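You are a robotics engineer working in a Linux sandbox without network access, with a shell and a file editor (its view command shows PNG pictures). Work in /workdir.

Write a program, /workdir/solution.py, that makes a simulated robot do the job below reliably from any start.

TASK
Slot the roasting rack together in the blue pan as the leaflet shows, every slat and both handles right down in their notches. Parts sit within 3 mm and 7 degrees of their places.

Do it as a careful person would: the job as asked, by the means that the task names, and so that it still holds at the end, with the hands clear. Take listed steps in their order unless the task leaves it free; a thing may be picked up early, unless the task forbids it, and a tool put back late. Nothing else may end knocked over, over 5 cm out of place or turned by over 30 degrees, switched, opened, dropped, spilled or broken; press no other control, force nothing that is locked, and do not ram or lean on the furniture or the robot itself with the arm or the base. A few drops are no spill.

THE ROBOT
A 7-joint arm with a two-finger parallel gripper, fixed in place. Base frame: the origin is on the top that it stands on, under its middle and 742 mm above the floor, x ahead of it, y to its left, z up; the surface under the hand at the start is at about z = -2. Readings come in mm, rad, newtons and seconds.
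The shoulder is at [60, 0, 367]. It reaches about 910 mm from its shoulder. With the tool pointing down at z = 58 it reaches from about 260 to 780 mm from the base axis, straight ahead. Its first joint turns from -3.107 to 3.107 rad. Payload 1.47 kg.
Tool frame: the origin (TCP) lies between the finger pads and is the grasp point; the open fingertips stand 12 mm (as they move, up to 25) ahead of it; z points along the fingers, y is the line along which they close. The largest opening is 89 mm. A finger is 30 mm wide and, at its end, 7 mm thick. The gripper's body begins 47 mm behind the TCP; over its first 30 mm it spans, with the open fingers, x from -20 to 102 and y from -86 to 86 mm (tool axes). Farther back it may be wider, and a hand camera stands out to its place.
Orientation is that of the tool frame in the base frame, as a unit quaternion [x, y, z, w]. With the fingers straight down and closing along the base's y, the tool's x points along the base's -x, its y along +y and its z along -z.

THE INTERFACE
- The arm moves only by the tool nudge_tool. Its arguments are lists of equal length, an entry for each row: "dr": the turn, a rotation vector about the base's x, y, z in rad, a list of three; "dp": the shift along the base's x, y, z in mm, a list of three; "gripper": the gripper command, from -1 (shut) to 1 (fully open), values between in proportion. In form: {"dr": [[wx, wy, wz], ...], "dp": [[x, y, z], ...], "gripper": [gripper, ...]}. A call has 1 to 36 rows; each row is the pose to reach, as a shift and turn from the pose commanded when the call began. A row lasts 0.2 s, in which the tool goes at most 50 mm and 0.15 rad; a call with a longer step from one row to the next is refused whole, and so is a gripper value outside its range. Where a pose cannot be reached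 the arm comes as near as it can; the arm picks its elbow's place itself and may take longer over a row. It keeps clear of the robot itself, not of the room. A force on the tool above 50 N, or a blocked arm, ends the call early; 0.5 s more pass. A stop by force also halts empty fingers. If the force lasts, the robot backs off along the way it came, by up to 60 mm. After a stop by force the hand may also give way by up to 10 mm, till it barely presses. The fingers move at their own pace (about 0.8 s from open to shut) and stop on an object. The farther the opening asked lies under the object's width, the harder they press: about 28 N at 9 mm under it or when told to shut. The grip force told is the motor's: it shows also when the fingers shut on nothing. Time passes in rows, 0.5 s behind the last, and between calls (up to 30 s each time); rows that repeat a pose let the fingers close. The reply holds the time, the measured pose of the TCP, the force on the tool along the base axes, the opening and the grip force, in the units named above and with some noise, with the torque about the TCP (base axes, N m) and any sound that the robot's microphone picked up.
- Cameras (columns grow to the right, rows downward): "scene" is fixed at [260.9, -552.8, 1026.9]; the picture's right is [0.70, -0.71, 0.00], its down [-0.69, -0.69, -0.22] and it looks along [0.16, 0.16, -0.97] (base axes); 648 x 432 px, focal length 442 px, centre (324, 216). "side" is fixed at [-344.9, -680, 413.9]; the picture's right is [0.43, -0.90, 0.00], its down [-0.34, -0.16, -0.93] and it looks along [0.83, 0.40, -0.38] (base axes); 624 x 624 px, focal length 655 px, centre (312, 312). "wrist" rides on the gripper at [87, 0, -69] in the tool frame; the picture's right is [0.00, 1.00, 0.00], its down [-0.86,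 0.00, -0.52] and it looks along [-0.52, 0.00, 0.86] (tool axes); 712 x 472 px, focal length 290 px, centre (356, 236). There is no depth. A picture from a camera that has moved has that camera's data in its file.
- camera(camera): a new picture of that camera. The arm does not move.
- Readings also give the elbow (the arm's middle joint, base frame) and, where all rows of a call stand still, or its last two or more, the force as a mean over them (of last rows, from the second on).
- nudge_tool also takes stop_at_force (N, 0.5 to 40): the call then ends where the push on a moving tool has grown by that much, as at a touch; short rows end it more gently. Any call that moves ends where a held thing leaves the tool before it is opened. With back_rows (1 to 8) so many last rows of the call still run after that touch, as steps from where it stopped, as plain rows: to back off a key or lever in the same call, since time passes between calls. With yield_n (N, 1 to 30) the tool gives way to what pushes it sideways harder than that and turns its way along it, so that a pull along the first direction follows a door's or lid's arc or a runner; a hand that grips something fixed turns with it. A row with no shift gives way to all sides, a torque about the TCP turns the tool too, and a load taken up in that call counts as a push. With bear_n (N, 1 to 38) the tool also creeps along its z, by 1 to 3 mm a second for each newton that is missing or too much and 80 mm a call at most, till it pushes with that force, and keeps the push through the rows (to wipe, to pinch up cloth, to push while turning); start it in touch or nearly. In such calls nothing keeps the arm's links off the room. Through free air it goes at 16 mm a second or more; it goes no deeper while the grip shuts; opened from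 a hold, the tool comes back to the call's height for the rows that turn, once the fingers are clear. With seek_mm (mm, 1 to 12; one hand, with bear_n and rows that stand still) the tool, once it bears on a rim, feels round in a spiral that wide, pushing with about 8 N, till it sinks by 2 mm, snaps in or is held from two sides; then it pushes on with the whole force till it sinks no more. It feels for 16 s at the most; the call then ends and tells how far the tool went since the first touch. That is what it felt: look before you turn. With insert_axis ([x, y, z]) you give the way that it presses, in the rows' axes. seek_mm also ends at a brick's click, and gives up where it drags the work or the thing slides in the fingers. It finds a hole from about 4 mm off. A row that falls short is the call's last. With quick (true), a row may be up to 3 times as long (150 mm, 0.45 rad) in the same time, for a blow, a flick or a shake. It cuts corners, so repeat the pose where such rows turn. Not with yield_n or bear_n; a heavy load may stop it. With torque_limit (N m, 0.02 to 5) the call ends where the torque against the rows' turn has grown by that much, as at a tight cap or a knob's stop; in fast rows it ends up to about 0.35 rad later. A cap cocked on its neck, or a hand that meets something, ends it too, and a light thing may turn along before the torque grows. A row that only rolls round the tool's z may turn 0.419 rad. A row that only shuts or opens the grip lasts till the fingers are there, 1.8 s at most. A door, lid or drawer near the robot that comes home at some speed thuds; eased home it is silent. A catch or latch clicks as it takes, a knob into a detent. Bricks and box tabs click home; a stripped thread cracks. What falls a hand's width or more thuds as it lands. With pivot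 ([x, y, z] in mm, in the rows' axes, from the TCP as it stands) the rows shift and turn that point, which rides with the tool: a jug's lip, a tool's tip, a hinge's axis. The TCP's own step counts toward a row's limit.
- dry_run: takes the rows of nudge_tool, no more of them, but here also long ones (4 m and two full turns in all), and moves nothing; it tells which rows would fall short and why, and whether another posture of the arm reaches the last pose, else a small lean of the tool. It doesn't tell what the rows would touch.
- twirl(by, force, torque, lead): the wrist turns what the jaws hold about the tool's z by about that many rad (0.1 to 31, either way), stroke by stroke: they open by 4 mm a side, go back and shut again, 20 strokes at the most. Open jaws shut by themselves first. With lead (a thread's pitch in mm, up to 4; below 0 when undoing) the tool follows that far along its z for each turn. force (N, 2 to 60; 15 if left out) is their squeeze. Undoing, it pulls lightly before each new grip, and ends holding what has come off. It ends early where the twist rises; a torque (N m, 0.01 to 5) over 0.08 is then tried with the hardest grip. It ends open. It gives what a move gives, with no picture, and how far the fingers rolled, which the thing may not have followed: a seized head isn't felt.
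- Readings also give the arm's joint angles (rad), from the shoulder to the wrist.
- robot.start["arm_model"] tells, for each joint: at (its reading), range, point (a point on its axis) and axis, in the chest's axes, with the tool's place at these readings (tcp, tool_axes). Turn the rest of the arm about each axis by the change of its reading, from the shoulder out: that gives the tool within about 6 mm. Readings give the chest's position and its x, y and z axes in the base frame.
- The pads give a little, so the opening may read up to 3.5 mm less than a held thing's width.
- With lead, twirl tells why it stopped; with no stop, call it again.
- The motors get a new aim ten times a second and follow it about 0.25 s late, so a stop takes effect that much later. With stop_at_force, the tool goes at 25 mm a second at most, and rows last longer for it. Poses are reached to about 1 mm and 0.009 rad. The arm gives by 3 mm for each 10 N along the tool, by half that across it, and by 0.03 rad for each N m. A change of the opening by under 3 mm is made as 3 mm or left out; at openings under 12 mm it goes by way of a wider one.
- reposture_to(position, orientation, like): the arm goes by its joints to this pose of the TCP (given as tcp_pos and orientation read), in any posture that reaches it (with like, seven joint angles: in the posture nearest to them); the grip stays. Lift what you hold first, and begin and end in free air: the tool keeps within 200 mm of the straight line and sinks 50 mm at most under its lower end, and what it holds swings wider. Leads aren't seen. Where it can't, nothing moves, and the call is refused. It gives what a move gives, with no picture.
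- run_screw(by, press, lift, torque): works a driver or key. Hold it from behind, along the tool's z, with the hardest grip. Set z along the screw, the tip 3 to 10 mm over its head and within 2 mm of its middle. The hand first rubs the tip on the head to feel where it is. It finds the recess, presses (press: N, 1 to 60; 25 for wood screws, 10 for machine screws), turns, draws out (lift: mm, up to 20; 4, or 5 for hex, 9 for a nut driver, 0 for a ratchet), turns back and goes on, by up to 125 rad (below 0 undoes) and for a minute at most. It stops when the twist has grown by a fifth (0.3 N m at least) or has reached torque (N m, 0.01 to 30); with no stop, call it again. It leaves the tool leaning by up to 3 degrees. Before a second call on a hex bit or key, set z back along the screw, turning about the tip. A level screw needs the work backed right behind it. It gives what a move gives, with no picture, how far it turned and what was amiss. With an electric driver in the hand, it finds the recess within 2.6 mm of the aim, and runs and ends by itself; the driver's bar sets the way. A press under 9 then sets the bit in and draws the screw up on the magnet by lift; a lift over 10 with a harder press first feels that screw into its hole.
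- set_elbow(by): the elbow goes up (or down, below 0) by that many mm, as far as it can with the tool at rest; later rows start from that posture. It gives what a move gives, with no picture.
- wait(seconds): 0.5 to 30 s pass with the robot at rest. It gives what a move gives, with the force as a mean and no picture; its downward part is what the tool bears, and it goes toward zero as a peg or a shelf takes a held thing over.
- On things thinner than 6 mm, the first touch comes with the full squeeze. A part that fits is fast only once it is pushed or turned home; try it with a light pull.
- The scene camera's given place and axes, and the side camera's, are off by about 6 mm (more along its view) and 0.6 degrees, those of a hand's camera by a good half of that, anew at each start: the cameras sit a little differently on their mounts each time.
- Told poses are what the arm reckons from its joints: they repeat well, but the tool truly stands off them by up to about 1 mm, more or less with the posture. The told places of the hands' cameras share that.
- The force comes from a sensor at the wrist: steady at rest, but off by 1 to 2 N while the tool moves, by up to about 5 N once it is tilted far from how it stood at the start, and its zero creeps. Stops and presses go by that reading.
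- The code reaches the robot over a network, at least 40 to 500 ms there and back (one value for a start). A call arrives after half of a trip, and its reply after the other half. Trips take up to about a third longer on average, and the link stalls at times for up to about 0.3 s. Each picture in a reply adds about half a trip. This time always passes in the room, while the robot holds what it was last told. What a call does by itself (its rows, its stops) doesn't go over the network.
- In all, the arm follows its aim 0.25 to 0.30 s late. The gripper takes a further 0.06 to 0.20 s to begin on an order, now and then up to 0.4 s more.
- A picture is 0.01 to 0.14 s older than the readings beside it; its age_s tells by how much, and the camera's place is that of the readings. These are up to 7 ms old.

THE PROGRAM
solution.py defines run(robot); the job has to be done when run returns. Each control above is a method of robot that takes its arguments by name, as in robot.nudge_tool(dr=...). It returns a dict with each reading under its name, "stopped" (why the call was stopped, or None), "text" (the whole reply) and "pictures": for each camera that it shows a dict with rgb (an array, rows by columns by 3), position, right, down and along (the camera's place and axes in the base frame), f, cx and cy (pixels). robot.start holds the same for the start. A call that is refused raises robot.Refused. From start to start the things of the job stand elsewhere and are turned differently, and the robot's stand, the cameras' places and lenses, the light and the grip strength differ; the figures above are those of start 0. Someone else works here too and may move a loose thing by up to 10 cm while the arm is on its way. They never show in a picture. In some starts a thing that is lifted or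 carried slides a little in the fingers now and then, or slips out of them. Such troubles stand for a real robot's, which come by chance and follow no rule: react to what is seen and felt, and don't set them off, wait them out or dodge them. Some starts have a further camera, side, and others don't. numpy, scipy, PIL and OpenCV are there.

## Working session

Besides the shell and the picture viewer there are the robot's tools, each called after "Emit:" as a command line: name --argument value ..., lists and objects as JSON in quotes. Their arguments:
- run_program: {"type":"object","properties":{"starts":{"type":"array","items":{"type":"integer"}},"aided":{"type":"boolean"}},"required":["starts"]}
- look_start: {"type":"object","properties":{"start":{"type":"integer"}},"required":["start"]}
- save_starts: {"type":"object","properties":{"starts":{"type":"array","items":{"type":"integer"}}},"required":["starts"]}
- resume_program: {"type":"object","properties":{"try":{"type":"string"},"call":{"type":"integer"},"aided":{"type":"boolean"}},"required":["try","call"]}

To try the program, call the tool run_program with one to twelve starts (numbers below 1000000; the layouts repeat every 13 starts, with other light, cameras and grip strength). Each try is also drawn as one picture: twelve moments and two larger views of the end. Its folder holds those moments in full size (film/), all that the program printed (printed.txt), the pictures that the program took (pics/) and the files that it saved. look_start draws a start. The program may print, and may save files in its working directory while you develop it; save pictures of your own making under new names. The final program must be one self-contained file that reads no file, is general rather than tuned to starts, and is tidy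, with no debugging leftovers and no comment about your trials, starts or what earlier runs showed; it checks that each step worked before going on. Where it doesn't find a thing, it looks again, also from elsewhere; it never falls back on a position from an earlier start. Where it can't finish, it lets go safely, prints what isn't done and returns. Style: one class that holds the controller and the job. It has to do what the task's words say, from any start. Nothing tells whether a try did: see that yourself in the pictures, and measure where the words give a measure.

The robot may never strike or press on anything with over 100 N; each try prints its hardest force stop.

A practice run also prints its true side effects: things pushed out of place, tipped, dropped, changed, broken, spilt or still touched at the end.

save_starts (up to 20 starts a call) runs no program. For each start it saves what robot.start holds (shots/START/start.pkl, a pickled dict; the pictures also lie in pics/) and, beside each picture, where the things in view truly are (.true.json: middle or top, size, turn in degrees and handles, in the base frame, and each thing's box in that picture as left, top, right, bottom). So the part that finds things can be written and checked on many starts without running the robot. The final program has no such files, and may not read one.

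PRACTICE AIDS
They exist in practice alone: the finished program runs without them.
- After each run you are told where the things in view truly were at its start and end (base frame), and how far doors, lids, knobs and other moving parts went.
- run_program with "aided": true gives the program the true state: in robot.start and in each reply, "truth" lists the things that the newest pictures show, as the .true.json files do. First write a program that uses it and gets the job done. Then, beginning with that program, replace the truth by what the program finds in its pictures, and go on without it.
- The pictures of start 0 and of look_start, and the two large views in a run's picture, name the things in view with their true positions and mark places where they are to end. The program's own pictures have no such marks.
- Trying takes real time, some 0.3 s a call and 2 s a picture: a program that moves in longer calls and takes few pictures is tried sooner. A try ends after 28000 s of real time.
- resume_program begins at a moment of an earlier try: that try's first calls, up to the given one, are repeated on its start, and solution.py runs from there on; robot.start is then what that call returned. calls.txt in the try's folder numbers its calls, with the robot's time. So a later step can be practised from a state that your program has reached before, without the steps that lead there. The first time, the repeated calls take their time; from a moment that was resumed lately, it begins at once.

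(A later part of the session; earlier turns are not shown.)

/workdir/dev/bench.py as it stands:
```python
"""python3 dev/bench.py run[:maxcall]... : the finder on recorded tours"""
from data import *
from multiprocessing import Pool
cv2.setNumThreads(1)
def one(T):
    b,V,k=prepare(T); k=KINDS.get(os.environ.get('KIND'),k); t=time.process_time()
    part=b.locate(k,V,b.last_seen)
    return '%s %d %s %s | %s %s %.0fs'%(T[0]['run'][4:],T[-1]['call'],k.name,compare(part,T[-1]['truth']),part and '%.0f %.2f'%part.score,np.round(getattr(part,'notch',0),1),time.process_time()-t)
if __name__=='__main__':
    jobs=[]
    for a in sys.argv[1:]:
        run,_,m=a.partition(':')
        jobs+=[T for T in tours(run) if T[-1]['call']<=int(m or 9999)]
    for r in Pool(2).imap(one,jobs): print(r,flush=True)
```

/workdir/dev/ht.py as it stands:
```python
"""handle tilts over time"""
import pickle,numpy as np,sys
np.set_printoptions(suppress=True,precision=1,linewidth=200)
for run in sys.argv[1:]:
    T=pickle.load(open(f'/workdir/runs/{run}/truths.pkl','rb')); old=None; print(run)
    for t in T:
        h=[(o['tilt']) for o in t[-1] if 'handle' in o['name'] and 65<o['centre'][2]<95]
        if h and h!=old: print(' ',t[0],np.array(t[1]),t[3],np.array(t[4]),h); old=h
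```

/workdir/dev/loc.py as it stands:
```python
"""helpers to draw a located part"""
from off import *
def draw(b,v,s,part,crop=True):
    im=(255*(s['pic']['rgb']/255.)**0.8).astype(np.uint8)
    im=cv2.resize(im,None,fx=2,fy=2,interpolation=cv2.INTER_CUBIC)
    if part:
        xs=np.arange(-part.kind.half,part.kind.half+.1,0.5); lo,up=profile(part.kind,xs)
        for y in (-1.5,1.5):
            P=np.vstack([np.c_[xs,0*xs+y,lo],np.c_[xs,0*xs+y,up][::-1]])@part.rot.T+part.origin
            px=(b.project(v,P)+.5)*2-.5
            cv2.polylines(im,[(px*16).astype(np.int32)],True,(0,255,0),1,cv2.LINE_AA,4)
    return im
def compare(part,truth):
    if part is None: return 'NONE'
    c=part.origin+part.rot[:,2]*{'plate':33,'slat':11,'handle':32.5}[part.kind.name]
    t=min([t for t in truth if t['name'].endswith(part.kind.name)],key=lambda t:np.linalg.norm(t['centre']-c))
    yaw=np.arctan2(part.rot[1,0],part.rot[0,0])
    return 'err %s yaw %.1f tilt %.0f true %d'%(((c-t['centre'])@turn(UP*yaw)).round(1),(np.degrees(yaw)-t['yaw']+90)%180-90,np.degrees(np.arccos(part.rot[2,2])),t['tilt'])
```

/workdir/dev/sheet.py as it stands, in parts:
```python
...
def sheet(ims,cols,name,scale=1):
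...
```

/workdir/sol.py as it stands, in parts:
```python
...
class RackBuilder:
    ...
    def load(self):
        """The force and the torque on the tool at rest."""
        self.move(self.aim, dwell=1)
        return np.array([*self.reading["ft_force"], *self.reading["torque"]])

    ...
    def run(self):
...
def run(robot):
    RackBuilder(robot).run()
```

Emit:
run_program --starts '[8,9,10,11,12,13,14,15,17,18,19,20]' --aided true

```text
start 8: the program ran to its end; ended at 1205 s after 470 calls; force stops 1, the hardest at 50 N; side effects: supper napkin was pushed out of place; picture: runs/020_start8/film.png
truly, at the start (base frame, mm): blue roasting pan middle [207.0, -387.0, 15.0], turned 85.0 degrees; notched plate middle [319.0, -70.0, 42.0], turned 174.0 degrees; notched plate middle [324.0, -20.0, 42.0], turned 174.0 degrees; red lifting handle middle [309.0, -169.0, 42.0], turned 174.0 degrees; steel slat middle [194.0, -773.0, 20.0], turned 173.0 degrees; steel slat middle [197.0, -742.0, 20.0], turned 173.0 degrees; steel slat middle [201.0, -711.0, 20.0], turned 173.0 degrees; steel slat middle [205.0, -681.0, 20.0], turned 173.0 degrees; steel slat middle [209.0, -650.0, 20.0], turned 173.0 degrees; steel slat middle [213.0, -619.0, 20.0], turned 173.0 degrees; steel slat middle [216.0, -588.0, 20.0], turned 173.0 degrees; red lifting handle middle [314.0, -120.0, 42.0], turned 174.0 degrees; rack leaflet middle [-62.0, -356.0, 130.0], turned 77.0 degrees; plate board middle [316.0, -95.0, 9.0], turned 84.0 degrees
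truly, at the end (base frame, mm): blue roasting pan middle [207.0, -385.0, 15.0], turned 84.0 degrees; notched plate middle [217.0, -290.0, 34.0], turned 174.0 degrees; notched plate middle [200.0, -475.0, 45.0], turned 171.0 degrees; red lifting handle middle [309.0, -184.0, 42.0], turned 174.0 degrees; steel slat middle [198.0, -774.0, 20.0], turned 173.0 degrees; steel slat middle [202.0, -743.0, 20.0], turned 173.0 degrees; steel slat middle [206.0, -712.0, 20.0], turned 173.0 degrees; steel slat middle [226.0, -684.0, 20.0], turned 173.0 degrees; steel slat middle [213.0, -651.0, 20.0], turned 173.0 degrees; steel slat middle [217.0, -620.0, 20.0], turned 173.0 degrees; steel slat middle [221.0, -589.0, 20.0], turned 173.0 degrees; red lifting handle middle [314.0, -134.0, 42.0], turned 174.0 degrees; plate board middle [317.0, -108.0, 9.0], turned 84.0 degrees; blue napkin middle [241.0, -329.0, 26.0], its own corners [[190.0, -315.0, 2.0], [247.0, -216.0, 17.0], [372.0, -253.0, -2.0], [213.0, -390.0, 16.0]], 41% lying open
Not done: a fallen plate is not to be found. Still to go in: plate, slat, slat, slat, slat, slat, slat, slat, handle, handle.
calls 470 clock 1205.1 cpu 360 | !! DROP plate ; !! slipped plate; !! slipped plate; !! missed; !! missed; !! missed; !! missed; !! missed; !! missed; !! pressed -4.10; !! room; !! room; !! shove [79.00 0.00 0.25] 100.69; !! aside; !! slipped plate; !! pressed 13.80

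start 9: the program ran to its end; ended at 690 s after 385 calls; force stops 0; side effects: none; picture: runs/020_start9/film.png
truly, at the start (base frame, mm): blue roasting pan middle [217.0, 526.0, 18.0], turned 91.0 degrees; notched plate middle [235.0, 871.0, 45.0], turned 171.0 degrees; notched plate middle [243.0, 920.0, 45.0], turned 171.0 degrees; red lifting handle middle [219.0, 772.0, 45.0], turned 171.0 degrees; steel slat middle [288.0, 133.0, 23.0], turned -169.0 degrees; steel slat middle [282.0, 163.0, 23.0], turned -169.0 degrees; steel slat middle [276.0, 194.0, 23.0], turned -169.0 degrees; steel slat middle [270.0, 224.0, 23.0], turned -169.0 degrees; steel slat middle [264.0, 255.0, 23.0], turned -169.0 degrees; steel slat middle [258.0, 285.0, 23.0], turned -169.0 degrees; steel slat middle [252.0, 315.0, 23.0], turned -169.0 degrees; red lifting handle middle [227.0, 821.0, 45.0], turned 171.0 degrees; slat board middle [270.0, 224.0, 10.0], turned 101.0 degrees; rack leaflet middle [-76.0, 490.0, 133.0], turned 91.0 degrees
truly, at the end (base frame, mm): blue roasting pan middle [218.0, 527.0, 18.0], turned 91.0 degrees; notched plate middle [217.0, 622.0, 37.0], turned -179.0 degrees; notched plate middle [220.0, 432.0, 37.0], turned -179.0 degrees; red lifting handle middle [217.0, 773.0, 45.0], turned 171.0 degrees; steel slat middle [290.0, 127.0, 23.0], turned -170.0 degrees; steel slat middle [285.0, 158.0, 23.0], turned -170.0 degrees; steel slat middle [280.0, 188.0, 23.0], turned -170.0 degrees; steel slat middle [274.0, 219.0, 23.0], turned -170.0 degrees; steel slat middle [267.0, 249.0, 23.0], turned -170.0 degrees; steel slat middle [235.0, 890.0, 14.0], turned -9.0 degrees; steel slat middle [219.0, 526.0, 39.0],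 turned -89.0 degrees; red lifting handle middle [224.0, 819.0, 45.0], turned 171.0 degrees; slat board middle [274.0, 219.0, 10.0], turned 100.0 degrees
Not done: a slat cannot be lined up with the pan. Still to go in: slat, slat, slat, slat, slat, slat, handle, handle.
calls 385 clock 690.4 cpu 60 | !! wiggle 3.00 9.80 0.00; !! DROP slat ; !! slipped slat; !! room; !! room; !! aside; !! DROP slat ; !! slipped slat

start 10: the program ran to its end; ended at 402 s after 170 calls; force stops 0; side effects: rack plate0 on the floor; picture: runs/020_start10/film.png
truly, at the start (base frame, mm): blue roasting pan middle [598.0, 47.0, 18.0], turned 135.0 degrees; notched plate middle [796.0, 293.0, 45.0], turned 143.0 degrees; notched plate middle [826.0, 333.0, 45.0], turned 143.0 degrees; red lifting handle middle [735.0, 213.0, 44.0], turned 143.0 degrees; steel slat middle [287.0, -218.0, 23.0], turned 136.0 degrees; steel slat middle [308.0, -196.0, 23.0], turned 136.0 degrees; steel slat middle [330.0, -173.0, 23.0], turned 136.0 degrees; steel slat middle [351.0, -151.0, 23.0], turned 136.0 degrees; steel slat middle [372.0, -128.0, 23.0], turned 136.0 degrees; steel slat middle [394.0, -106.0, 23.0], turned 136.0 degrees; steel slat middle [415.0, -83.0, 23.0], turned 136.0 degrees; red lifting handle middle [765.0, 253.0, 44.0], turned 143.0 degrees; rack leaflet middle [357.0, 310.0, 132.0], turned 35.0 degrees; slat board middle [351.0, -151.0, 10.0], turned 46.0 degrees
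truly, at the end (base frame, mm): blue roasting pan middle [597.0, 44.0, 18.0], turned 136.0 degrees; notched plate middle [1048.0, -306.0, -739.0], turned -146.0 degrees; notched plate middle [816.0, 301.0, 45.0], turned 135.0 degrees; red lifting handle middle [708.0, 198.0, 44.0], turned 135.0 degrees; steel slat middle [288.0, -219.0, 23.0], turned 137.0 degrees; steel slat middle [310.0, -197.0, 23.0], turned 137.0 degrees; steel slat middle [331.0, -174.0, 23.0], turned 137.0 degrees; steel slat middle [352.0, -152.0, 23.0], turned 137.0 degrees; steel slat middle [374.0, -129.0, 23.0], turned 137.0 degrees; steel slat middle [395.0, -107.0, 23.0], turned 137.0 degrees; steel slat middle [417.0, -84.0, 23.0], turned 137.0 degrees; red lifting handle middle [741.0, 229.0, 44.0], turned 135.0 degrees; slat board middle [353.0, -152.0, 10.0], turned 47.0 degrees
Not done: a fallen plate is not to be found. Still to go in: plate, plate, slat, slat, slat, slat, slat, slat, slat, handle, handle.
calls 170 clock 401.9 cpu 112 | !! DROP plate ; !! slipped plate; !! shove [-44.00 -0.03 -0.14] 91.76; !! aside; !! slipped plate

start 11: the program ran to its end; ended at 1261 s after 587 calls; force stops 0; side effects: none; picture: runs/020_start11/film.png
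truly, at the start (base frame, mm): blue roasting pan middle [450.0, -365.0, 8.0], turned 5.0 degrees; notched plate middle [751.0, -271.0, 35.0], turned 92.0 degrees; notched plate middle [801.0, -270.0, 35.0], turned 92.0 degrees; red lifting handle middle [651.0, -274.0, 35.0], turned 92.0 degrees; steel slat middle [31.0, -337.0, 13.0], turned 91.0 degrees; steel slat middle [62.0, -336.0, 13.0], turned 91.0 degrees; steel slat middle [93.0, -335.0, 13.0], turned 91.0 degrees; steel slat middle [124.0, -334.0, 13.0], turned 91.0 degrees; steel slat middle [155.0, -334.0, 13.0], turned 91.0 degrees; steel slat middle [186.0, -333.0, 13.0], turned 91.0 degrees; steel slat middle [217.0, -332.0, 13.0], turned 91.0 degrees; red lifting handle middle [701.0, -273.0, 35.0], turned 92.0 degrees; slat board middle [124.0, -334.0, 0.0], turned 1.0 degrees
truly, at the end (base frame, mm): blue roasting pan middle [445.0, -373.0, 8.0], turned 5.0 degrees; notched plate middle [540.0, -363.0, 27.0], turned 95.0 degrees; notched plate middle [351.0, -382.0, 27.0], turned 95.0 degrees; red lifting handle middle [613.0, -217.0, -5.0], turned 89.0 degrees; steel slat middle [452.0, -445.0, 46.0], turned -174.0 degrees; steel slat middle [438.0, -301.0, 46.0], turned -174.0 degrees; steel slat middle [449.0, -420.0, 40.0], turned -174.0 degrees; steel slat middle [440.0, -325.0, 40.0], turned -174.0 degrees; steel slat middle [448.0, -397.0, 35.0], turned -174.0 degrees; steel slat middle [443.0, -348.0, 35.0], turned -174.0 degrees; steel slat middle [445.0, -373.0, 29.0], turned -174.0 degrees; red lifting handle middle [731.0, -278.0, 35.0], turned 89.0 degrees; slat board middle [121.0, -334.0, 0.0], turned 2.0 degrees
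Not done: a fallen handle could not be picked up. Still to go in: handle, handle.
calls 587 clock 1261.1 cpu 202 | !! DROP plate ; !! slipped plate; !! shove [79.00 0.00 0.30] 93.35; !! slipped plate; !! aside; !! DROP slat far; !! slipped slat; !! DROP handle ; !! slipped handle; !! shove [-44.00 0.00 0.02] 52.42; !! missed; !! missed; !! missed; !! missed; !! missed; !! missed; !! missed; !! missed; !! missed; !! missed; !! missed

start 12: the program ran to its end; ended at 759 s after 426 calls; force stops 0; side effects: none; picture: runs/020_start12/film.png
truly, at the start (base frame, mm): blue roasting pan middle [525.0, -250.0, 17.0], turned -69.0 degrees; notched plate middle [832.0, -204.0, 44.0], turned 98.0 degrees; notched plate middle [881.0, -196.0, 44.0], turned 98.0 degrees; red lifting handle middle [733.0, -218.0, 43.0], turned 98.0 degrees; steel slat middle [117.0, -293.0, 22.0], turned 97.0 degrees; steel slat middle [148.0, -290.0, 22.0], turned 97.0 degrees; steel slat middle [179.0, -286.0, 22.0], turned 97.0 degrees; steel slat middle [209.0, -282.0, 22.0], turned 97.0 degrees; steel slat middle [240.0, -279.0, 22.0], turned 97.0 degrees; steel slat middle [271.0, -275.0, 22.0], turned 97.0 degrees; steel slat middle [302.0, -272.0, 22.0], turned 97.0 degrees; red lifting handle middle [782.0, -211.0, 43.0], turned 98.0 degrees; slat board middle [209.0, -282.0, 9.0], turned 7.0 degrees
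truly, at the end (base frame, mm): blue roasting pan middle [525.0, -251.0, 17.0], turned -69.0 degrees; notched plate middle [492.0, -163.0, 36.0], turned -159.0 degrees; notched plate middle [559.0, -340.0, 36.0], turned -159.0 degrees; red lifting handle middle [773.0, -289.0, 22.0], turned 110.0 degrees; steel slat middle [592.0, -226.0, 54.0], turned 111.0 degrees; steel slat middle [458.0, -277.0, 54.0], turned 111.0 degrees; steel slat middle [570.0, -234.0, 49.0], turned 111.0 degrees; steel slat middle [480.0, -269.0, 49.0], turned 111.0 degrees; steel slat middle [547.0, -243.0, 43.0], turned 111.0 degrees; steel slat middle [502.0, -260.0, 43.0], turned 111.0 degrees; steel slat middle [525.0, -252.0, 38.0], turned 111.0 degrees; red lifting handle middle [818.0, -283.0, 43.0], turned 110.0 degrees; slat board middle [208.0, -284.0, 9.0], turned 6.0 degrees
Not done: the fingers cannot get at a fallen handle. Still to go in: handle, handle.
calls 426 clock 759.1 cpu 62 | !! DROP slat far; !! slipped slat; !! DROP handle ; !! slipped handle; !! shove [79.00 0.00 -0.23] 52.46; !! shove [79.00 -0.00 0.15] 43.47; !! shove [-75.49 -2.34 -23.17] 71.62

start 13: the program ran to its end; ended at 1080 s after 497 calls; force stops 0; side effects: none; picture: runs/020_start13/film.png
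truly, at the start (base frame, mm): blue roasting pan middle [456.0, -351.0, 10.0], turned -10.0 degrees; notched plate middle [771.0, -346.0, 37.0], turned 87.0 degrees; notched plate middle [821.0, -348.0, 37.0], turned 87.0 degrees; red lifting handle middle [672.0, -341.0, 37.0], turned 87.0 degrees; steel slat middle [43.0, -311.0, 15.0], turned 93.0 degrees; steel slat middle [74.0, -309.0, 15.0], turned 93.0 degrees; steel slat middle [105.0, -307.0, 15.0], turned 93.0 degrees; steel slat middle [136.0, -306.0, 15.0], turned 93.0 degrees; steel slat middle [167.0, -304.0, 15.0], turned 93.0 degrees; steel slat middle [198.0, -303.0, 15.0], turned 93.0 degrees; steel slat middle [229.0, -301.0, 15.0], turned 93.0 degrees; red lifting handle middle [722.0, -343.0, 37.0], turned 87.0 degrees; slat board middle [136.0, -306.0, 2.0], turned 3.0 degrees
truly, at the end (base frame, mm): blue roasting pan middle [454.0, -354.0, 10.0], turned -10.0 degrees; notched plate middle [361.0, -339.0, 29.0], turned 80.0 degrees; notched plate middle [548.0, -371.0, 29.0], turned 80.0 degrees; red lifting handle middle [672.0, -336.0, 37.0], turned 87.0 degrees; steel slat middle [-72.0, -293.0, -6.0], turned 93.0 degrees; steel slat middle [442.0, -426.0, 48.0], turned 170.0 degrees; steel slat middle [462.0, -307.0, 42.0], turned 170.0 degrees; steel slat middle [446.0, -402.0, 42.0], turned 170.0 degrees; steel slat middle [458.0, -331.0, 37.0], turned 170.0 degrees; steel slat middle [450.0, -378.0, 37.0], turned 170.0 degrees; steel slat middle [454.0, -355.0, 31.0], turned 170.0 degrees; red lifting handle middle [718.0, -339.0, 37.0], turned 87.0 degrees; slat board middle [148.0, -302.0, 2.0], turned 0.0 degrees
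Not done: a fallen slat could not be picked up. Still to go in: slat, handle, handle.
calls 497 clock 1080.1 cpu 119 | !! DROP plate ; !! slipped plate; !! slipped slat; !! wiggle 3.00 2.14 2.14; !! wiggle 3.00 4.44 4.44; !! DROP slat ; !! slipped slat; !! missed; !! missed; !! missed; !! missed; !! missed; !! missed; !! missed; !! missed; !! missed; !! missed; !! missed; !! missed

start 14: the program ran to its end; ended at 713 s after 282 calls; force stops 0; side effects: none; picture: runs/020_start14/film.png
truly, at the start (base frame, mm): blue roasting pan middle [279.0, -357.0, 11.0], turned 95.0 degrees; notched plate middle [345.0, -6.0, 38.0], turned 171.0 degrees; notched plate middle [353.0, 43.0, 38.0], turned 171.0 degrees; red lifting handle middle [329.0, -105.0, 37.0], turned 171.0 degrees; steel slat middle [283.0, -745.0, 16.0], turned 178.0 degrees; steel slat middle [284.0, -714.0, 16.0], turned 178.0 degrees; steel slat middle [285.0, -683.0, 16.0], turned 178.0 degrees; steel slat middle [287.0, -652.0, 16.0], turned 178.0 degrees; steel slat middle [288.0, -621.0, 16.0], turned 178.0 degrees; steel slat middle [289.0, -590.0, 16.0], turned 178.0 degrees; steel slat middle [291.0, -560.0, 16.0], turned 178.0 degrees; red lifting handle middle [337.0, -55.0, 37.0], turned 171.0 degrees; plate board middle [341.0, -31.0, 5.0], turned 81.0 degrees; rack leaflet middle [11.0, -369.0, 126.0], turned 86.0 degrees
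truly, at the end (base frame, mm): blue roasting pan middle [282.0, -357.0, 11.0], turned 94.0 degrees; notched plate middle [285.0, 32.0, 14.0], turned 165.0 degrees; notched plate middle [356.0, 45.0, 38.0], turned 171.0 degrees; red lifting handle middle [332.0, -103.0, 37.0], turned 171.0 degrees; steel slat middle [280.0, -745.0, 16.0], turned 177.0 degrees; steel slat middle [282.0, -714.0, 16.0], turned 177.0 degrees; steel slat middle [283.0, -683.0, 16.0], turned 177.0 degrees; steel slat middle [273.0, -652.0, 16.0], turned 177.0 degrees; steel slat middle [286.0, -621.0, 16.0], turned 177.0 degrees; steel slat middle [287.0, -590.0, 16.0], turned 177.0 degrees; steel slat middle [289.0, -559.0, 16.0], turned 177.0 degrees; red lifting handle middle [339.0, -54.0, 37.0], turned 171.0 degrees; plate board middle [343.0, -29.0, 5.0], turned 81.0 degrees; blue napkin middle [311.0, 263.0, 12.0], its own corners [[270.0, 159.0, -7.0], [221.0, 274.0, -6.0], [402.0, 339.0, -5.0], [327.0, 272.0, 37.0]], 24% lying open
Not done: a fallen plate could not be picked up. Still to go in: plate, plate, slat, slat, slat, slat, slat, slat, slat, handle, handle.
calls 282 clock 712.9 cpu 210 | !! DROP plate ; !! slipped plate; !! shove [-79.00 -0.00 0.02] 92.42; !! missed; !! missed; !! missed; !! missed; !! missed; !! missed; !! missed; !! missed; !! missed; !! missed; !! missed

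start 15: the program ran to its end; ended at 1171 s after 616 calls; force stops 0; side effects: none; picture: runs/020_start15/film.png
truly, at the start (base frame, mm): blue roasting pan middle [463.0, -396.0, 10.0], turned -14.0 degrees; notched plate middle [795.0, -407.0, 37.0], turned 89.0 degrees; notched plate middle [845.0, -408.0, 37.0], turned 89.0 degrees; red lifting handle middle [695.0, -405.0, 36.0], turned 89.0 degrees; steel slat middle [57.0, -338.0, 15.0], turned 85.0 degrees; steel slat middle [88.0, -341.0, 15.0], turned 85.0 degrees; steel slat middle [119.0, -344.0, 15.0], turned 85.0 degrees; steel slat middle [150.0, -346.0, 15.0], turned 85.0 degrees; steel slat middle [180.0, -349.0, 15.0], turned 85.0 degrees; steel slat middle [211.0, -352.0, 15.0], turned 85.0 degrees; steel slat middle [242.0, -355.0, 15.0], turned 85.0 degrees; red lifting handle middle [745.0, -406.0, 36.0], turned 89.0 degrees; slat board middle [150.0, -346.0, 2.0], turned -5.0 degrees
truly, at the end (base frame, mm): blue roasting pan middle [455.0, -400.0, 10.0], turned -15.0 degrees; notched plate middle [364.0, -375.0, 29.0], turned 75.0 degrees; notched plate middle [547.0, -424.0, 29.0], turned 75.0 degrees; red lifting handle middle [430.0, -492.0, 74.0], turned 165.0 degrees; steel slat middle [473.0, -330.0, 47.0], turned 165.0 degrees; steel slat middle [437.0, -469.0, 47.0], turned 165.0 degrees; steel slat middle [467.0, -353.0, 42.0], turned 165.0 degrees; steel slat middle [443.0, -446.0, 42.0], turned 165.0 degrees; steel slat middle [461.0, -376.0, 36.0], turned 165.0 degrees; steel slat middle [449.0, -423.0, 36.0], turned -15.0 degrees; steel slat middle [456.0, -399.0, 31.0], turned 165.0 degrees; red lifting handle middle [480.0, -306.0,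 74.0], turned 165.0 degrees; rack leaflet middle [436.0, -48.0, 124.0], turned 3.0 degrees; plate board middle [780.0, -407.0, 4.0], turned -3.0 degrees; slat board middle [157.0, -350.0, 2.0], turned -5.0 degrees
The rack is slotted together.
calls 616 clock 1171.4 cpu 102 | !! DROP slat ; !! slipped slat; !! room; !! room; !! aside; !! DROP slat ; !! slipped slat; !! shove [42.12 -0.00 -12.71] 111.71; !! aside; !! missed; !! wiggle 3.00 2.77 2.77; !! DROP slat ; !! slipped slat; !! slipped slat; !! DROP handle ; !! slipped handle; !! shove [-59.00 -0.00 0.00] 38.84; !! wiggle 3.00 5.08 4.78; !! pinch -6.00

start 17: the program ran to its end; ended at 358 s after 187 calls; force stops 0; side effects: none; picture: runs/020_start17/film.png
truly, at the start (base frame, mm): blue roasting pan middle [431.0, -364.0, 15.0], turned 168.0 degrees; notched plate middle [760.0, -383.0, 42.0], turned 92.0 degrees; notched plate middle [810.0, -382.0, 42.0], turned 92.0 degrees; red lifting handle middle [660.0, -386.0, 41.0], turned 92.0 degrees; steel slat middle [20.0, -368.0, 20.0], turned 90.0 degrees; steel slat middle [51.0, -368.0, 20.0], turned 90.0 degrees; steel slat middle [82.0, -368.0, 20.0], turned 90.0 degrees; steel slat middle [113.0, -368.0, 20.0], turned 90.0 degrees; steel slat middle [144.0, -368.0, 20.0], turned 90.0 degrees; steel slat middle [175.0, -367.0, 20.0], turned 90.0 degrees; steel slat middle [206.0, -367.0, 20.0], turned 90.0 degrees; red lifting handle middle [710.0, -384.0, 41.0], turned 92.0 degrees; slat board middle [113.0, -368.0, 7.0], turned 0.0 degrees; rack leaflet middle [466.0, -95.0, 129.0], turned 0.0 degrees
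truly, at the end (base frame, mm): blue roasting pan middle [431.0, -365.0, 15.0], turned 167.0 degrees; notched plate middle [338.0, -345.0, 34.0], turned 77.0 degrees; notched plate middle [453.0, -342.0, 2.0], turned 145.0 degrees; red lifting handle middle [658.0, -387.0, 41.0], turned 93.0 degrees; steel slat middle [17.0, -365.0, 20.0], turned 91.0 degrees; steel slat middle [48.0, -365.0, 20.0], turned 91.0 degrees; steel slat middle [79.0, -365.0, 20.0], turned 91.0 degrees; steel slat middle [110.0, -354.0, 20.0], turned 91.0 degrees; steel slat middle [141.0, -364.0, 20.0], turned 91.0 degrees; steel slat middle [172.0, -364.0, 20.0], turned 91.0 degrees; steel slat middle [203.0, -364.0, 20.0], turned 91.0 degrees; red lifting handle middle [706.0, -384.0, 41.0], turned 93.0 degrees; slat board middle [111.0, -364.0, 7.0], turned 1.0 degrees
Not done: the arm was stopped on its way: stopped in row 9: the held thing left the tool; the commanded pose is now the measured one. Still to go in: plate, slat, slat, slat, slat, slat, slat, slat, handle, handle.
calls 187 clock 357.8 cpu 44 | !! DROP plate ; !! slipped plate; !! DROP plate far; !! slipped plate

start 18: the program ran to its end; ended at 1117 s after 583 calls; force stops 0; side effects: none; picture: runs/020_start18/film.png
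truly, at the start (base frame, mm): blue roasting pan middle [486.0, -314.0, 8.0], turned -75.0 degrees; notched plate middle [794.0, -286.0, 35.0], turned 93.0 degrees; notched plate middle [843.0, -283.0, 35.0], turned 93.0 degrees; red lifting handle middle [694.0, -290.0, 35.0], turned 93.0 degrees; steel slat middle [66.0, -286.0, 13.0], turned 92.0 degrees; steel slat middle [97.0, -285.0, 13.0], turned 92.0 degrees; steel slat middle [128.0, -284.0, 13.0], turned 92.0 degrees; steel slat middle [159.0, -282.0, 13.0], turned 92.0 degrees; steel slat middle [190.0, -281.0, 13.0], turned 92.0 degrees; steel slat middle [221.0, -280.0, 13.0], turned 92.0 degrees; steel slat middle [252.0, -278.0, 13.0], turned 92.0 degrees; red lifting handle middle [744.0, -288.0, 35.0], turned 93.0 degrees; slat board middle [159.0, -282.0, 0.0], turned 2.0 degrees; rack leaflet middle [510.0, -12.0, 123.0], turned 4.0 degrees
truly, at the end (base frame, mm): blue roasting pan middle [478.0, -317.0, 8.0], turned -74.0 degrees; notched plate middle [453.0, -225.0, 27.0], turned -164.0 degrees; notched plate middle [505.0, -408.0, 27.0], turned -164.0 degrees; red lifting handle middle [384.0, -343.0, 73.0], turned 106.0 degrees; steel slat middle [548.0, -297.0, 46.0], turned 106.0 degrees; steel slat middle [409.0, -335.0, 46.0], turned -74.0 degrees; steel slat middle [525.0, -303.0, 40.0], turned 106.0 degrees; steel slat middle [432.0, -329.0, 40.0], turned 106.0 degrees; steel slat middle [502.0, -310.0, 35.0], turned 106.0 degrees; steel slat middle [456.0, -323.0, 35.0], turned 106.0 degrees; steel slat middle [479.0, -317.0, 29.0], turned 106.0 degrees; red lifting handle middle [553.0, -297.0, 43.0], turned 106.0 degrees; slat board middle [152.0, -284.0, 0.0], turned 3.0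 degrees
Not done: the fingers cannot get at a fallen handle. Still to go in: handle.
calls 583 clock 1117.0 cpu 81 | !! wiggle 3.00 10.00 0.30; !! DROP slat ; !! slipped slat; !! room; !! DROP slat ; !! slipped slat; !! pressed -2.26; !! DROP slat ; !! slipped slat; !! shove [42.03 -0.00 -13.00] 118.82; !! aside; !! DROP slat far; !! slipped slat; !! DROP handle ; !! slipped handle; !! wiggle 3.00 13.98 12.98; !! wiggle 5.00 12.98 11.18; !! wiggle 5.00 11.18 9.48; !! wiggle 5.00 9.48 7.18; !! wiggle 5.00 7.18 6.48; !! pressed -5.12

start 19: the program ran to its end; ended at 1763 s after 758 calls; force stops 0; side effects: none; picture: runs/020_start19/film.png
truly, at the start (base frame, mm): blue roasting pan middle [439.0, 320.0, 12.0], turned 91.0 degrees; notched plate middle [504.0, 675.0, 39.0], turned 173.0 degrees; notched plate middle [510.0, 725.0, 39.0], turned 173.0 degrees; red lifting handle middle [491.0, 576.0, 39.0], turned 173.0 degrees; steel slat middle [424.0, -64.0, 17.0], turned 176.0 degrees; steel slat middle [426.0, -33.0, 17.0], turned 176.0 degrees; steel slat middle [428.0, -2.0, 17.0], turned 176.0 degrees; steel slat middle [430.0, 29.0, 17.0], turned 176.0 degrees; steel slat middle [433.0, 60.0, 17.0], turned 176.0 degrees; steel slat middle [435.0, 91.0, 17.0], turned 176.0 degrees; steel slat middle [437.0, 122.0, 17.0], turned 176.0 degrees; red lifting handle middle [497.0, 626.0, 39.0], turned 173.0 degrees; slat board middle [430.0, 29.0, 4.0], turned 86.0 degrees
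truly, at the end (base frame, mm): blue roasting pan middle [443.0, 318.0, 12.0], turned 91.0 degrees; notched plate middle [441.0, 413.0, 31.0], turned -179.0 degrees; notched plate middle [443.0, 223.0, 31.0], turned -179.0 degrees; red lifting handle middle [346.0, 316.0, 77.0], turned -89.0 degrees; steel slat middle [514.0, 319.0, 50.0], turned -89.0 degrees; steel slat middle [370.0, 317.0, 50.0], turned -89.0 degrees; steel slat middle [490.0, 318.0, 44.0], turned -89.0 degrees; steel slat middle [394.0, 317.0, 44.0], turned -89.0 degrees; steel slat middle [466.0, 318.0, 39.0], turned -89.0 degrees; steel slat middle [418.0, 318.0, 39.0], turned -89.0 degrees; steel slat middle [442.0, 318.0, 33.0], turned -89.0 degrees; red lifting handle middle [495.0, 632.0, 16.0], turned 174.0 degrees; slat board middle [431.0, 22.0, 4.0], turned 86.0 degrees
Not done: a fallen handle does not hang straight in the fingers. Still to go in: handle.
calls 758 clock 1762.9 cpu 205 | !! DROP plate far; !! slipped plate; !! aside; !! DROP slat far; !! slipped slat; !! DROP slat ; !! slipped slat; !! missed; !! shove [44.00 0.00 0.13] 92.92; !! aside; !! DROP slat far; !! slipped slat; !! wiggle 3.00 8.01 8.01; !! wiggle 5.00 8.01 7.61; !! DROP handle ; !! slipped handle; !! wiggle 3.00 3.08 2.68; !! pressed -4.32; !! wiggle 3.00 3.88 3.68; !! DROP handle ; !! slipped handle; !! slipped handle; !! slipped handle

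start 20: the program ran to its end; ended at 1201 s after 454 calls; force stops 3, the hardest at 76 N; side effects: supper napkin was pushed out of place; picture: runs/020_start20/film.png
truly, at the start (base frame, mm): blue roasting pan middle [488.0, -10.0, 13.0], turned 140.0 degrees; notched plate middle [267.0, 271.0, 40.0], turned -113.0 degrees; notched plate middle [221.0, 290.0, 40.0], turned -113.0 degrees; red lifting handle middle [359.0, 231.0, 40.0], turned -113.0 degrees; steel slat middle [797.0, -228.0, 18.0], turned -132.0 degrees; steel slat middle [774.0, -207.0, 18.0], turned -132.0 degrees; steel slat middle [751.0, -187.0, 18.0], turned -132.0 degrees; steel slat middle [728.0, -166.0, 18.0], turned -132.0 degrees; steel slat middle [705.0, -145.0, 18.0], turned -132.0 degrees; steel slat middle [682.0, -125.0, 18.0], turned -132.0 degrees; steel slat middle [659.0, -104.0, 18.0], turned -132.0 degrees; red lifting handle middle [313.0, 251.0, 40.0], turned -113.0 degrees; rack leaflet middle [328.0, -239.0, 128.0], turned 139.0 degrees
truly, at the end (base frame, mm): blue roasting pan middle [484.0, -16.0, 13.0], turned 140.0 degrees; notched plate middle [410.0, 44.0, 32.0], turned -130.0 degrees; notched plate middle [137.0, 358.0, -3.0], turned -128.0 degrees; red lifting handle middle [358.0, 234.0, 40.0], turned -113.0 degrees; steel slat middle [802.0, -225.0, 18.0], turned -132.0 degrees; steel slat middle [779.0, -205.0, 18.0], turned -132.0 degrees; steel slat middle [756.0, -184.0, 18.0], turned -132.0 degrees; steel slat middle [740.0, -155.0, 18.0], turned -132.0 degrees; steel slat middle [709.0, -143.0, 18.0], turned -132.0 degrees; steel slat middle [686.0, -122.0, 18.0], turned -132.0 degrees; steel slat middle [663.0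, -102.0, 18.0], turned -132.0 degrees; red lifting handle middle [314.0, 253.0, 40.0], turned -113.0 degrees; plate board middle [291.0, 263.0, 7.0], turned 157.0 degrees; blue napkin middle [446.0, 66.0, 28.0], its own corners [[485.0, 42.0, 0.0], [315.0, 35.0, -3.0], [393.0, 231.0, -4.0], [587.0, 53.0, 0.0]], 34% lying open
Not done: a fallen plate could not be picked up. Still to go in: plate, slat, slat, slat, slat, slat, slat, slat, handle, handle.
calls 454 clock 1200.9 cpu 364 | !! DROP plate ; !! slipped plate; !! missed; !! missed; !! missed; !! missed; !! pressed -4.10; !! missed; !! missed; !! missed; !! missed; !! missed; !! missed; !! missed; !! missed; !! missed; !! missed; !! missed
```

```bash
cd /workdir
dev/lg 020_start8 95 200 | grep -v -E "located|notches" | head -60; echo; dev/lg 020_start10 60 125 | grep -v -E "located|notches"| head -40
```

```text
96 pressed -0.10
97 TRUE seat [-2.06 -0.08 -0.60] 1 pan [2.22 -0.82]
97 === PART 1 plate
99 trace 0.25 0.30 0.17 0.80 0 0
102 grip 3.30 [0.90 1.70 0.50] [-0.12 -0.33 -0.30]
105 TRUE SHIFT [1.22 0.61 10.7 3] 2.60
105 !! DROP plate 
106 TRUE SHIFT [0.62 37.8 89.3 90] 32
107 !! slipped plate
107 --- SEARCH plate
115 outlined 0.79
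115 TRUE part err [-0.30 0.15 -0.07] yaw -0.97 tilt 90.9 90 z 25.3
115 seize [335 47.4 38.5] [0.01 0.11 0] 53.3 0 -90.9 7 11.8
118 down [0.56 0.44 0.22] [0 0 0.20]
119 shut 45.2 [0 -0.30 0.30]
121 place [337.4 87.7 31.7] 4.95
130 regrip 0.26 45.2 [-0.40 -0.20 0.20]
135 flipped 10.6 [0.60 11.3 21.5]
137 --- SEARCH plate
145 outlined 0.89
145 TRUE part err [-0.31 -0.58 0.52] yaw -0.53 tilt 69.3 70 z 12.9
145 seize [341.2 103.9 27.2] [-14.2 1.90 0] 50.6 0 -83.6 0.22 32.3
148 down [0.23 -0.32 0.33] [-0.40 -0.80 1.30]
149 shut 34.6 [-2.80 -5.30 18.4]
151 STOP stopped in row 1: the held thing left the tool; the commanded pose is now the measured one
151 TRUE SHIFT [-0.20 -8.33 31.5 77] 0
151 !! slipped plate
151 --- SEARCH plate
159 outlined 0.80
159 TRUE part err [-0.21 0.19 0.83] yaw -0.48 tilt 76.3 77 z 10.2
159 seize [342.8 119.6 27] [-14.2 1.86 0] 53.3 0 -90.6 0.20 25.7
162 down [0.04 -0.70 -1.27] [0.30 -0.50 1.50]
163 shut 0 [0.30 0.50 4.10]
165 !! missed
165 --- SEARCH plate
173 outlined 0.79
173 TRUE part err [-0.34 0.30 1.05] yaw -0.45 tilt 74.9 75 z 10.4
173 seize [342.4 117.7 27] [-14.2 1.75 0] 53.3 0 -89.3 0.14 25.5
176 down [-0.03 -0.03 -1.38] [0 -0.40 1.80]
177 shut 0 [-1.20 0.30 9]
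179 !! missed
179 --- SEARCH plate
187 outlined 0.81
187 TRUE part err [-1.03 -0.09 -0.13] yaw -0.25 tilt 75 75 z 10.2
187 seize [319.5 117.1 26.8] [-14.2 1.83 0] 58.6 -23 -89.3 0.04 32.5
190 down [0.85 0 -2.46] [0.50 -0.20 1.70]
191 !! missed
191 --- SEARCH plate
199 outlined 0.80
199 TRUE part err [-0.87 -0.10 -0.14] yaw -0.26 tilt 75 75 z 10.2
199 seize [319.7 117.1 26.8] [-14.2 1.84 0] 58.6 -23 -89.4 0.08 32.5

61 trace 0.75 0.30 0 0.85 0 0.32
64 grip 3.30 [0 0 0.30] [0.04 -0.57 0.50]
67 TRUE SHIFT [-1.15 -0.01 11.9 2] 2.90
67 !! DROP plate 
68 TRUE SHIFT [-0.52 -26.4 75.9 32] 31.9
69 !! slipped plate
69 --- SEARCH plate
77 outlined 1.07
77 TRUE part err [1.44 -0.16 0.95] yaw 0.78 tilt 31.9 32 z 40.8
77 !! shove [-44 -0.03 -0.14] 91.7
82 --- SEARCH plate
90 outlined 0.92
90 TRUE part err [1.22 -0.73 0.44] yaw 0.48 tilt 37.9 38 z 38.3
90 seize [593.7 328.5 63.4] [-3.67 2.75 0] 45.6 -92 33.3 14.9 85.3
93 down [-0.08 -0.21 0.16] [-0.10 -0.50 0]
94 shut 2.90 [-0.50 -2.50 7.80]
96 TRUE SHIFT [86.6 -0.66 51.7 17] 2.90
96 !! aside
96 place [605.1 10.6 28.6] 41.5
97 STOP stopped in row 10: the held thing left the tool; the commanded pose is now the measured one
97 TRUE SHIFT [-180.4 -19.6 97.3 0] 0
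97 !! slipped plate
97 --- SEARCH plate
105 outlined 0.16
113 outlined 0.09
121 outlined 0.05
```

```bash
cd /workdir && sed -i 's/"LOOK| rim /"located|notches|LOOK| rim /' dev/lg && for s in 11 13 14 20; do echo "== $s"; n=$(grep -n "missed" runs/020_start$s/log.txt | head -1 | cut -d: -f2 | awk '{print $1}'); dev/lg 020_start$s $((n-30)) $((n+28)) | grep -v -E "SEARCH|outlined|slipped|trace|grip|pressed|first gap|PART|seat"; done
```

```text
== 11
399 TRUE SHIFT [-0.01 -0.58 26.2 3] 13.7
399 !! DROP handle 
400 TRUE SHIFT [-2.13 -42.8 98.9 0] 41.8
409 TRUE part err [0.45 0.15 0.36] yaw 0.60 tilt 114.7 113 z 17.2
409 !! shove [-44 0 0.02] 52.4
422 TRUE part err [0.49 0.51 -0.13] yaw 0.54 tilt 114.7 110 z 15.7
422 seize [499.4 -221 16.1] [-1.31 -0.10 0] 22 0 -114.7 0.74 43.8
425 down [-0.24 -0.47 -3.81] [0.40 -0.60 1.10]
426 !! missed
434 TRUE part err [0.48 0.91 -0.04] yaw 0.59 tilt 115 110 z 15.8
434 seize [499.9 -221 16] [-1.22 -0.10 0] 22 0 -115 0.73 43.9
437 down [-0.43 -0.63 -3.93] [0.50 0 0.90]
438 !! missed
446 TRUE part err [0.42 0.83 0.04] yaw 0.57 tilt 114.8 110 z 15.9
446 seize [499.7 -221 16] [-1.18 -0.09 0] 22 0 -114.8 0.91 43.8
449 down [-0.06 0.28 -3.73] [0.10 -0.10 0.80]
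450 !! missed
== 13
298 TRUE SHIFT [-0.49 -0.11 18.6 4] 2.80
298 !! DROP slat 
299 TRUE SHIFT [0.90 56.2 121.3 90] 26.7
308 TRUE part err [-0.02 -0.22 1.76] yaw -0.62 tilt 91.4 90 z 2.96
308 seize [-73.2 -267.9 17.2] [-0.23 -0.01 0] 29.9 -25 -91.4 3.57 22.4
311 down [0.12 0.04 -11.4] [0.20 1.20 2.60]
312 !! missed
320 TRUE part err [0.36 -0.32 2.07] yaw -0.58 tilt 88.5 90 z 3.27
320 seize [-73.3 -268.3 17.2] [-0.11 0 0] 29.9 -25 -88.5 3.95 22
323 down [0.24 0.35 -4.50] [-1.60 0.30 0.50]
324 shut 0 [0.10 0.40 -0.10]
326 !! missed
334 TRUE part err [0.31 -0.30 1.59] yaw -0.54 tilt 87.6 90 z 2.79
334 seize [-72.2 -293.2 17.2] [-0.09 0 0] 29.9 0 -87.6 3.37 15.8
337 down [0.38 1.03 -10.1] [-1.20 0.40 1]
338 !! missed
== 14
67 TRUE SHIFT [0.25 0.41 11.8 5] 2.80
67 !! DROP plate 
68 TRUE SHIFT [-0.27 -26.4 55.7 53] 32
77 TRUE part err [0.15 -0.22 1.73] yaw -0.14 tilt 52 53 z 43.1
77 !! shove [-79 0 0.02] 92.4
90 TRUE part err [-0.04 0.45 1.51] yaw -0.27 tilt 67.5 68 z 36.9
90 seize [203.5 106.5 23.5] [-14.8 -0.10 0] 61.3 92 -53.1 2.74 107.8
93 down [-0.48 -0.61 -28.3] [-0.30 0 0.20]
94 !! missed
95 unwind [0.23 -0.59 0.14 3 0.11 0.73 -2.25] 6.27
103 TRUE part err [-0.25 0.07 1.12] yaw -0.13 tilt 67.6 68 z 36.5
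103 seize [203.1 105.9 23.4] [-14.8 0.13 0] 61.4 92 -53.2 2.92 107.8
107 down [-0.43 0.60 -27.7] [-0.20 0 0.10]
108 !! missed
109 unwind [0.60 -0.61 -0.33 3 -0.28 0.74 -1.98] 6.08
117 TRUE part err [-0.27 0.06 1.05] yaw -0.19 tilt 67.7 68 z 36.4
117 seize [203.1 106 23.4] [-14.8 0.18 0] 61.5 92 -53.3 2.94 107.8
121 down [-0.22 -0.22 -27.9] [-0.30 0 0]
122 !! missed
== 20
105 place [142.8 360.6 29.8] 4.26
119 STOP stopped in row 1: the force on the tool passed its limit at 76 N (the readings are from after the stop); the c
119 flipped 0 [-0.50 -0.10 -0.10]
129 TRUE part err [0.47 -0.56 1.11] yaw 0.47 tilt 73.7 74 z 11.4
129 seize [106.6 377.1 25.2] [-5.80 -13.1 0] 53.3 0 -88.1 0.42 25.1
132 down [1.32 0 -1.12] [0.10 0.10 1.10]
133 shut 0 [-1.10 -0.20 9.40]
135 !! missed
143 TRUE part err [0.18 -0.23 0.62] yaw 0.11 tilt 74.6 75 z 10.9
143 seize [104.1 380.1 25.2] [-5.87 -13 0] 53.3 0 -89 0.39 26.2
146 down [0.37 0.17 -0.66] [0.30 -0.20 1.80]
147 shut 0 [-1.10 -0.20 8]
149 !! missed
157 TRUE part err [0.19 0.06 0.99] yaw 0.17 tilt 74 75 z 11.2
157 seize [105.9 379.1 25.1] [-5.72 -13.1 0] 53.3 0 -88.4 0.50 25.6
160 down [0.97 0.38 -0.75] [0.30 -0.20 2.10]
161 shut 0 [-0.80 0.20 8.10]
163 !! missed
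```

```bash
cd /workdir && cat > dev/pic.py <<'E'
"""python3 dev/pic.py run call view ... : one view of the tour after that call"""
from data import *
a=sys.argv[1:]; ims=[]
for run,call,i in zip(a[::3],a[1::3],a[2::3]):
    S=[s for s in load(run) if s['call']>int(call) and s['cam']=='wrist']
    ims.append((255*(S[int(i)]['pic']['rgb']/255.)**0.8).astype(np.uint8))
sheet(ims,3,'v/a.png',0.8)
E
rm -f v/*; python3 dev/pic.py 020_start11 426 1 020_start11 400 1 020_start13 300 1 020_start13 300 0 020_start14 69 1 020_start10 69 1 020_start8 137 1 020_start20 121 1 020_start20 92 1
```

```text
(no output)
```

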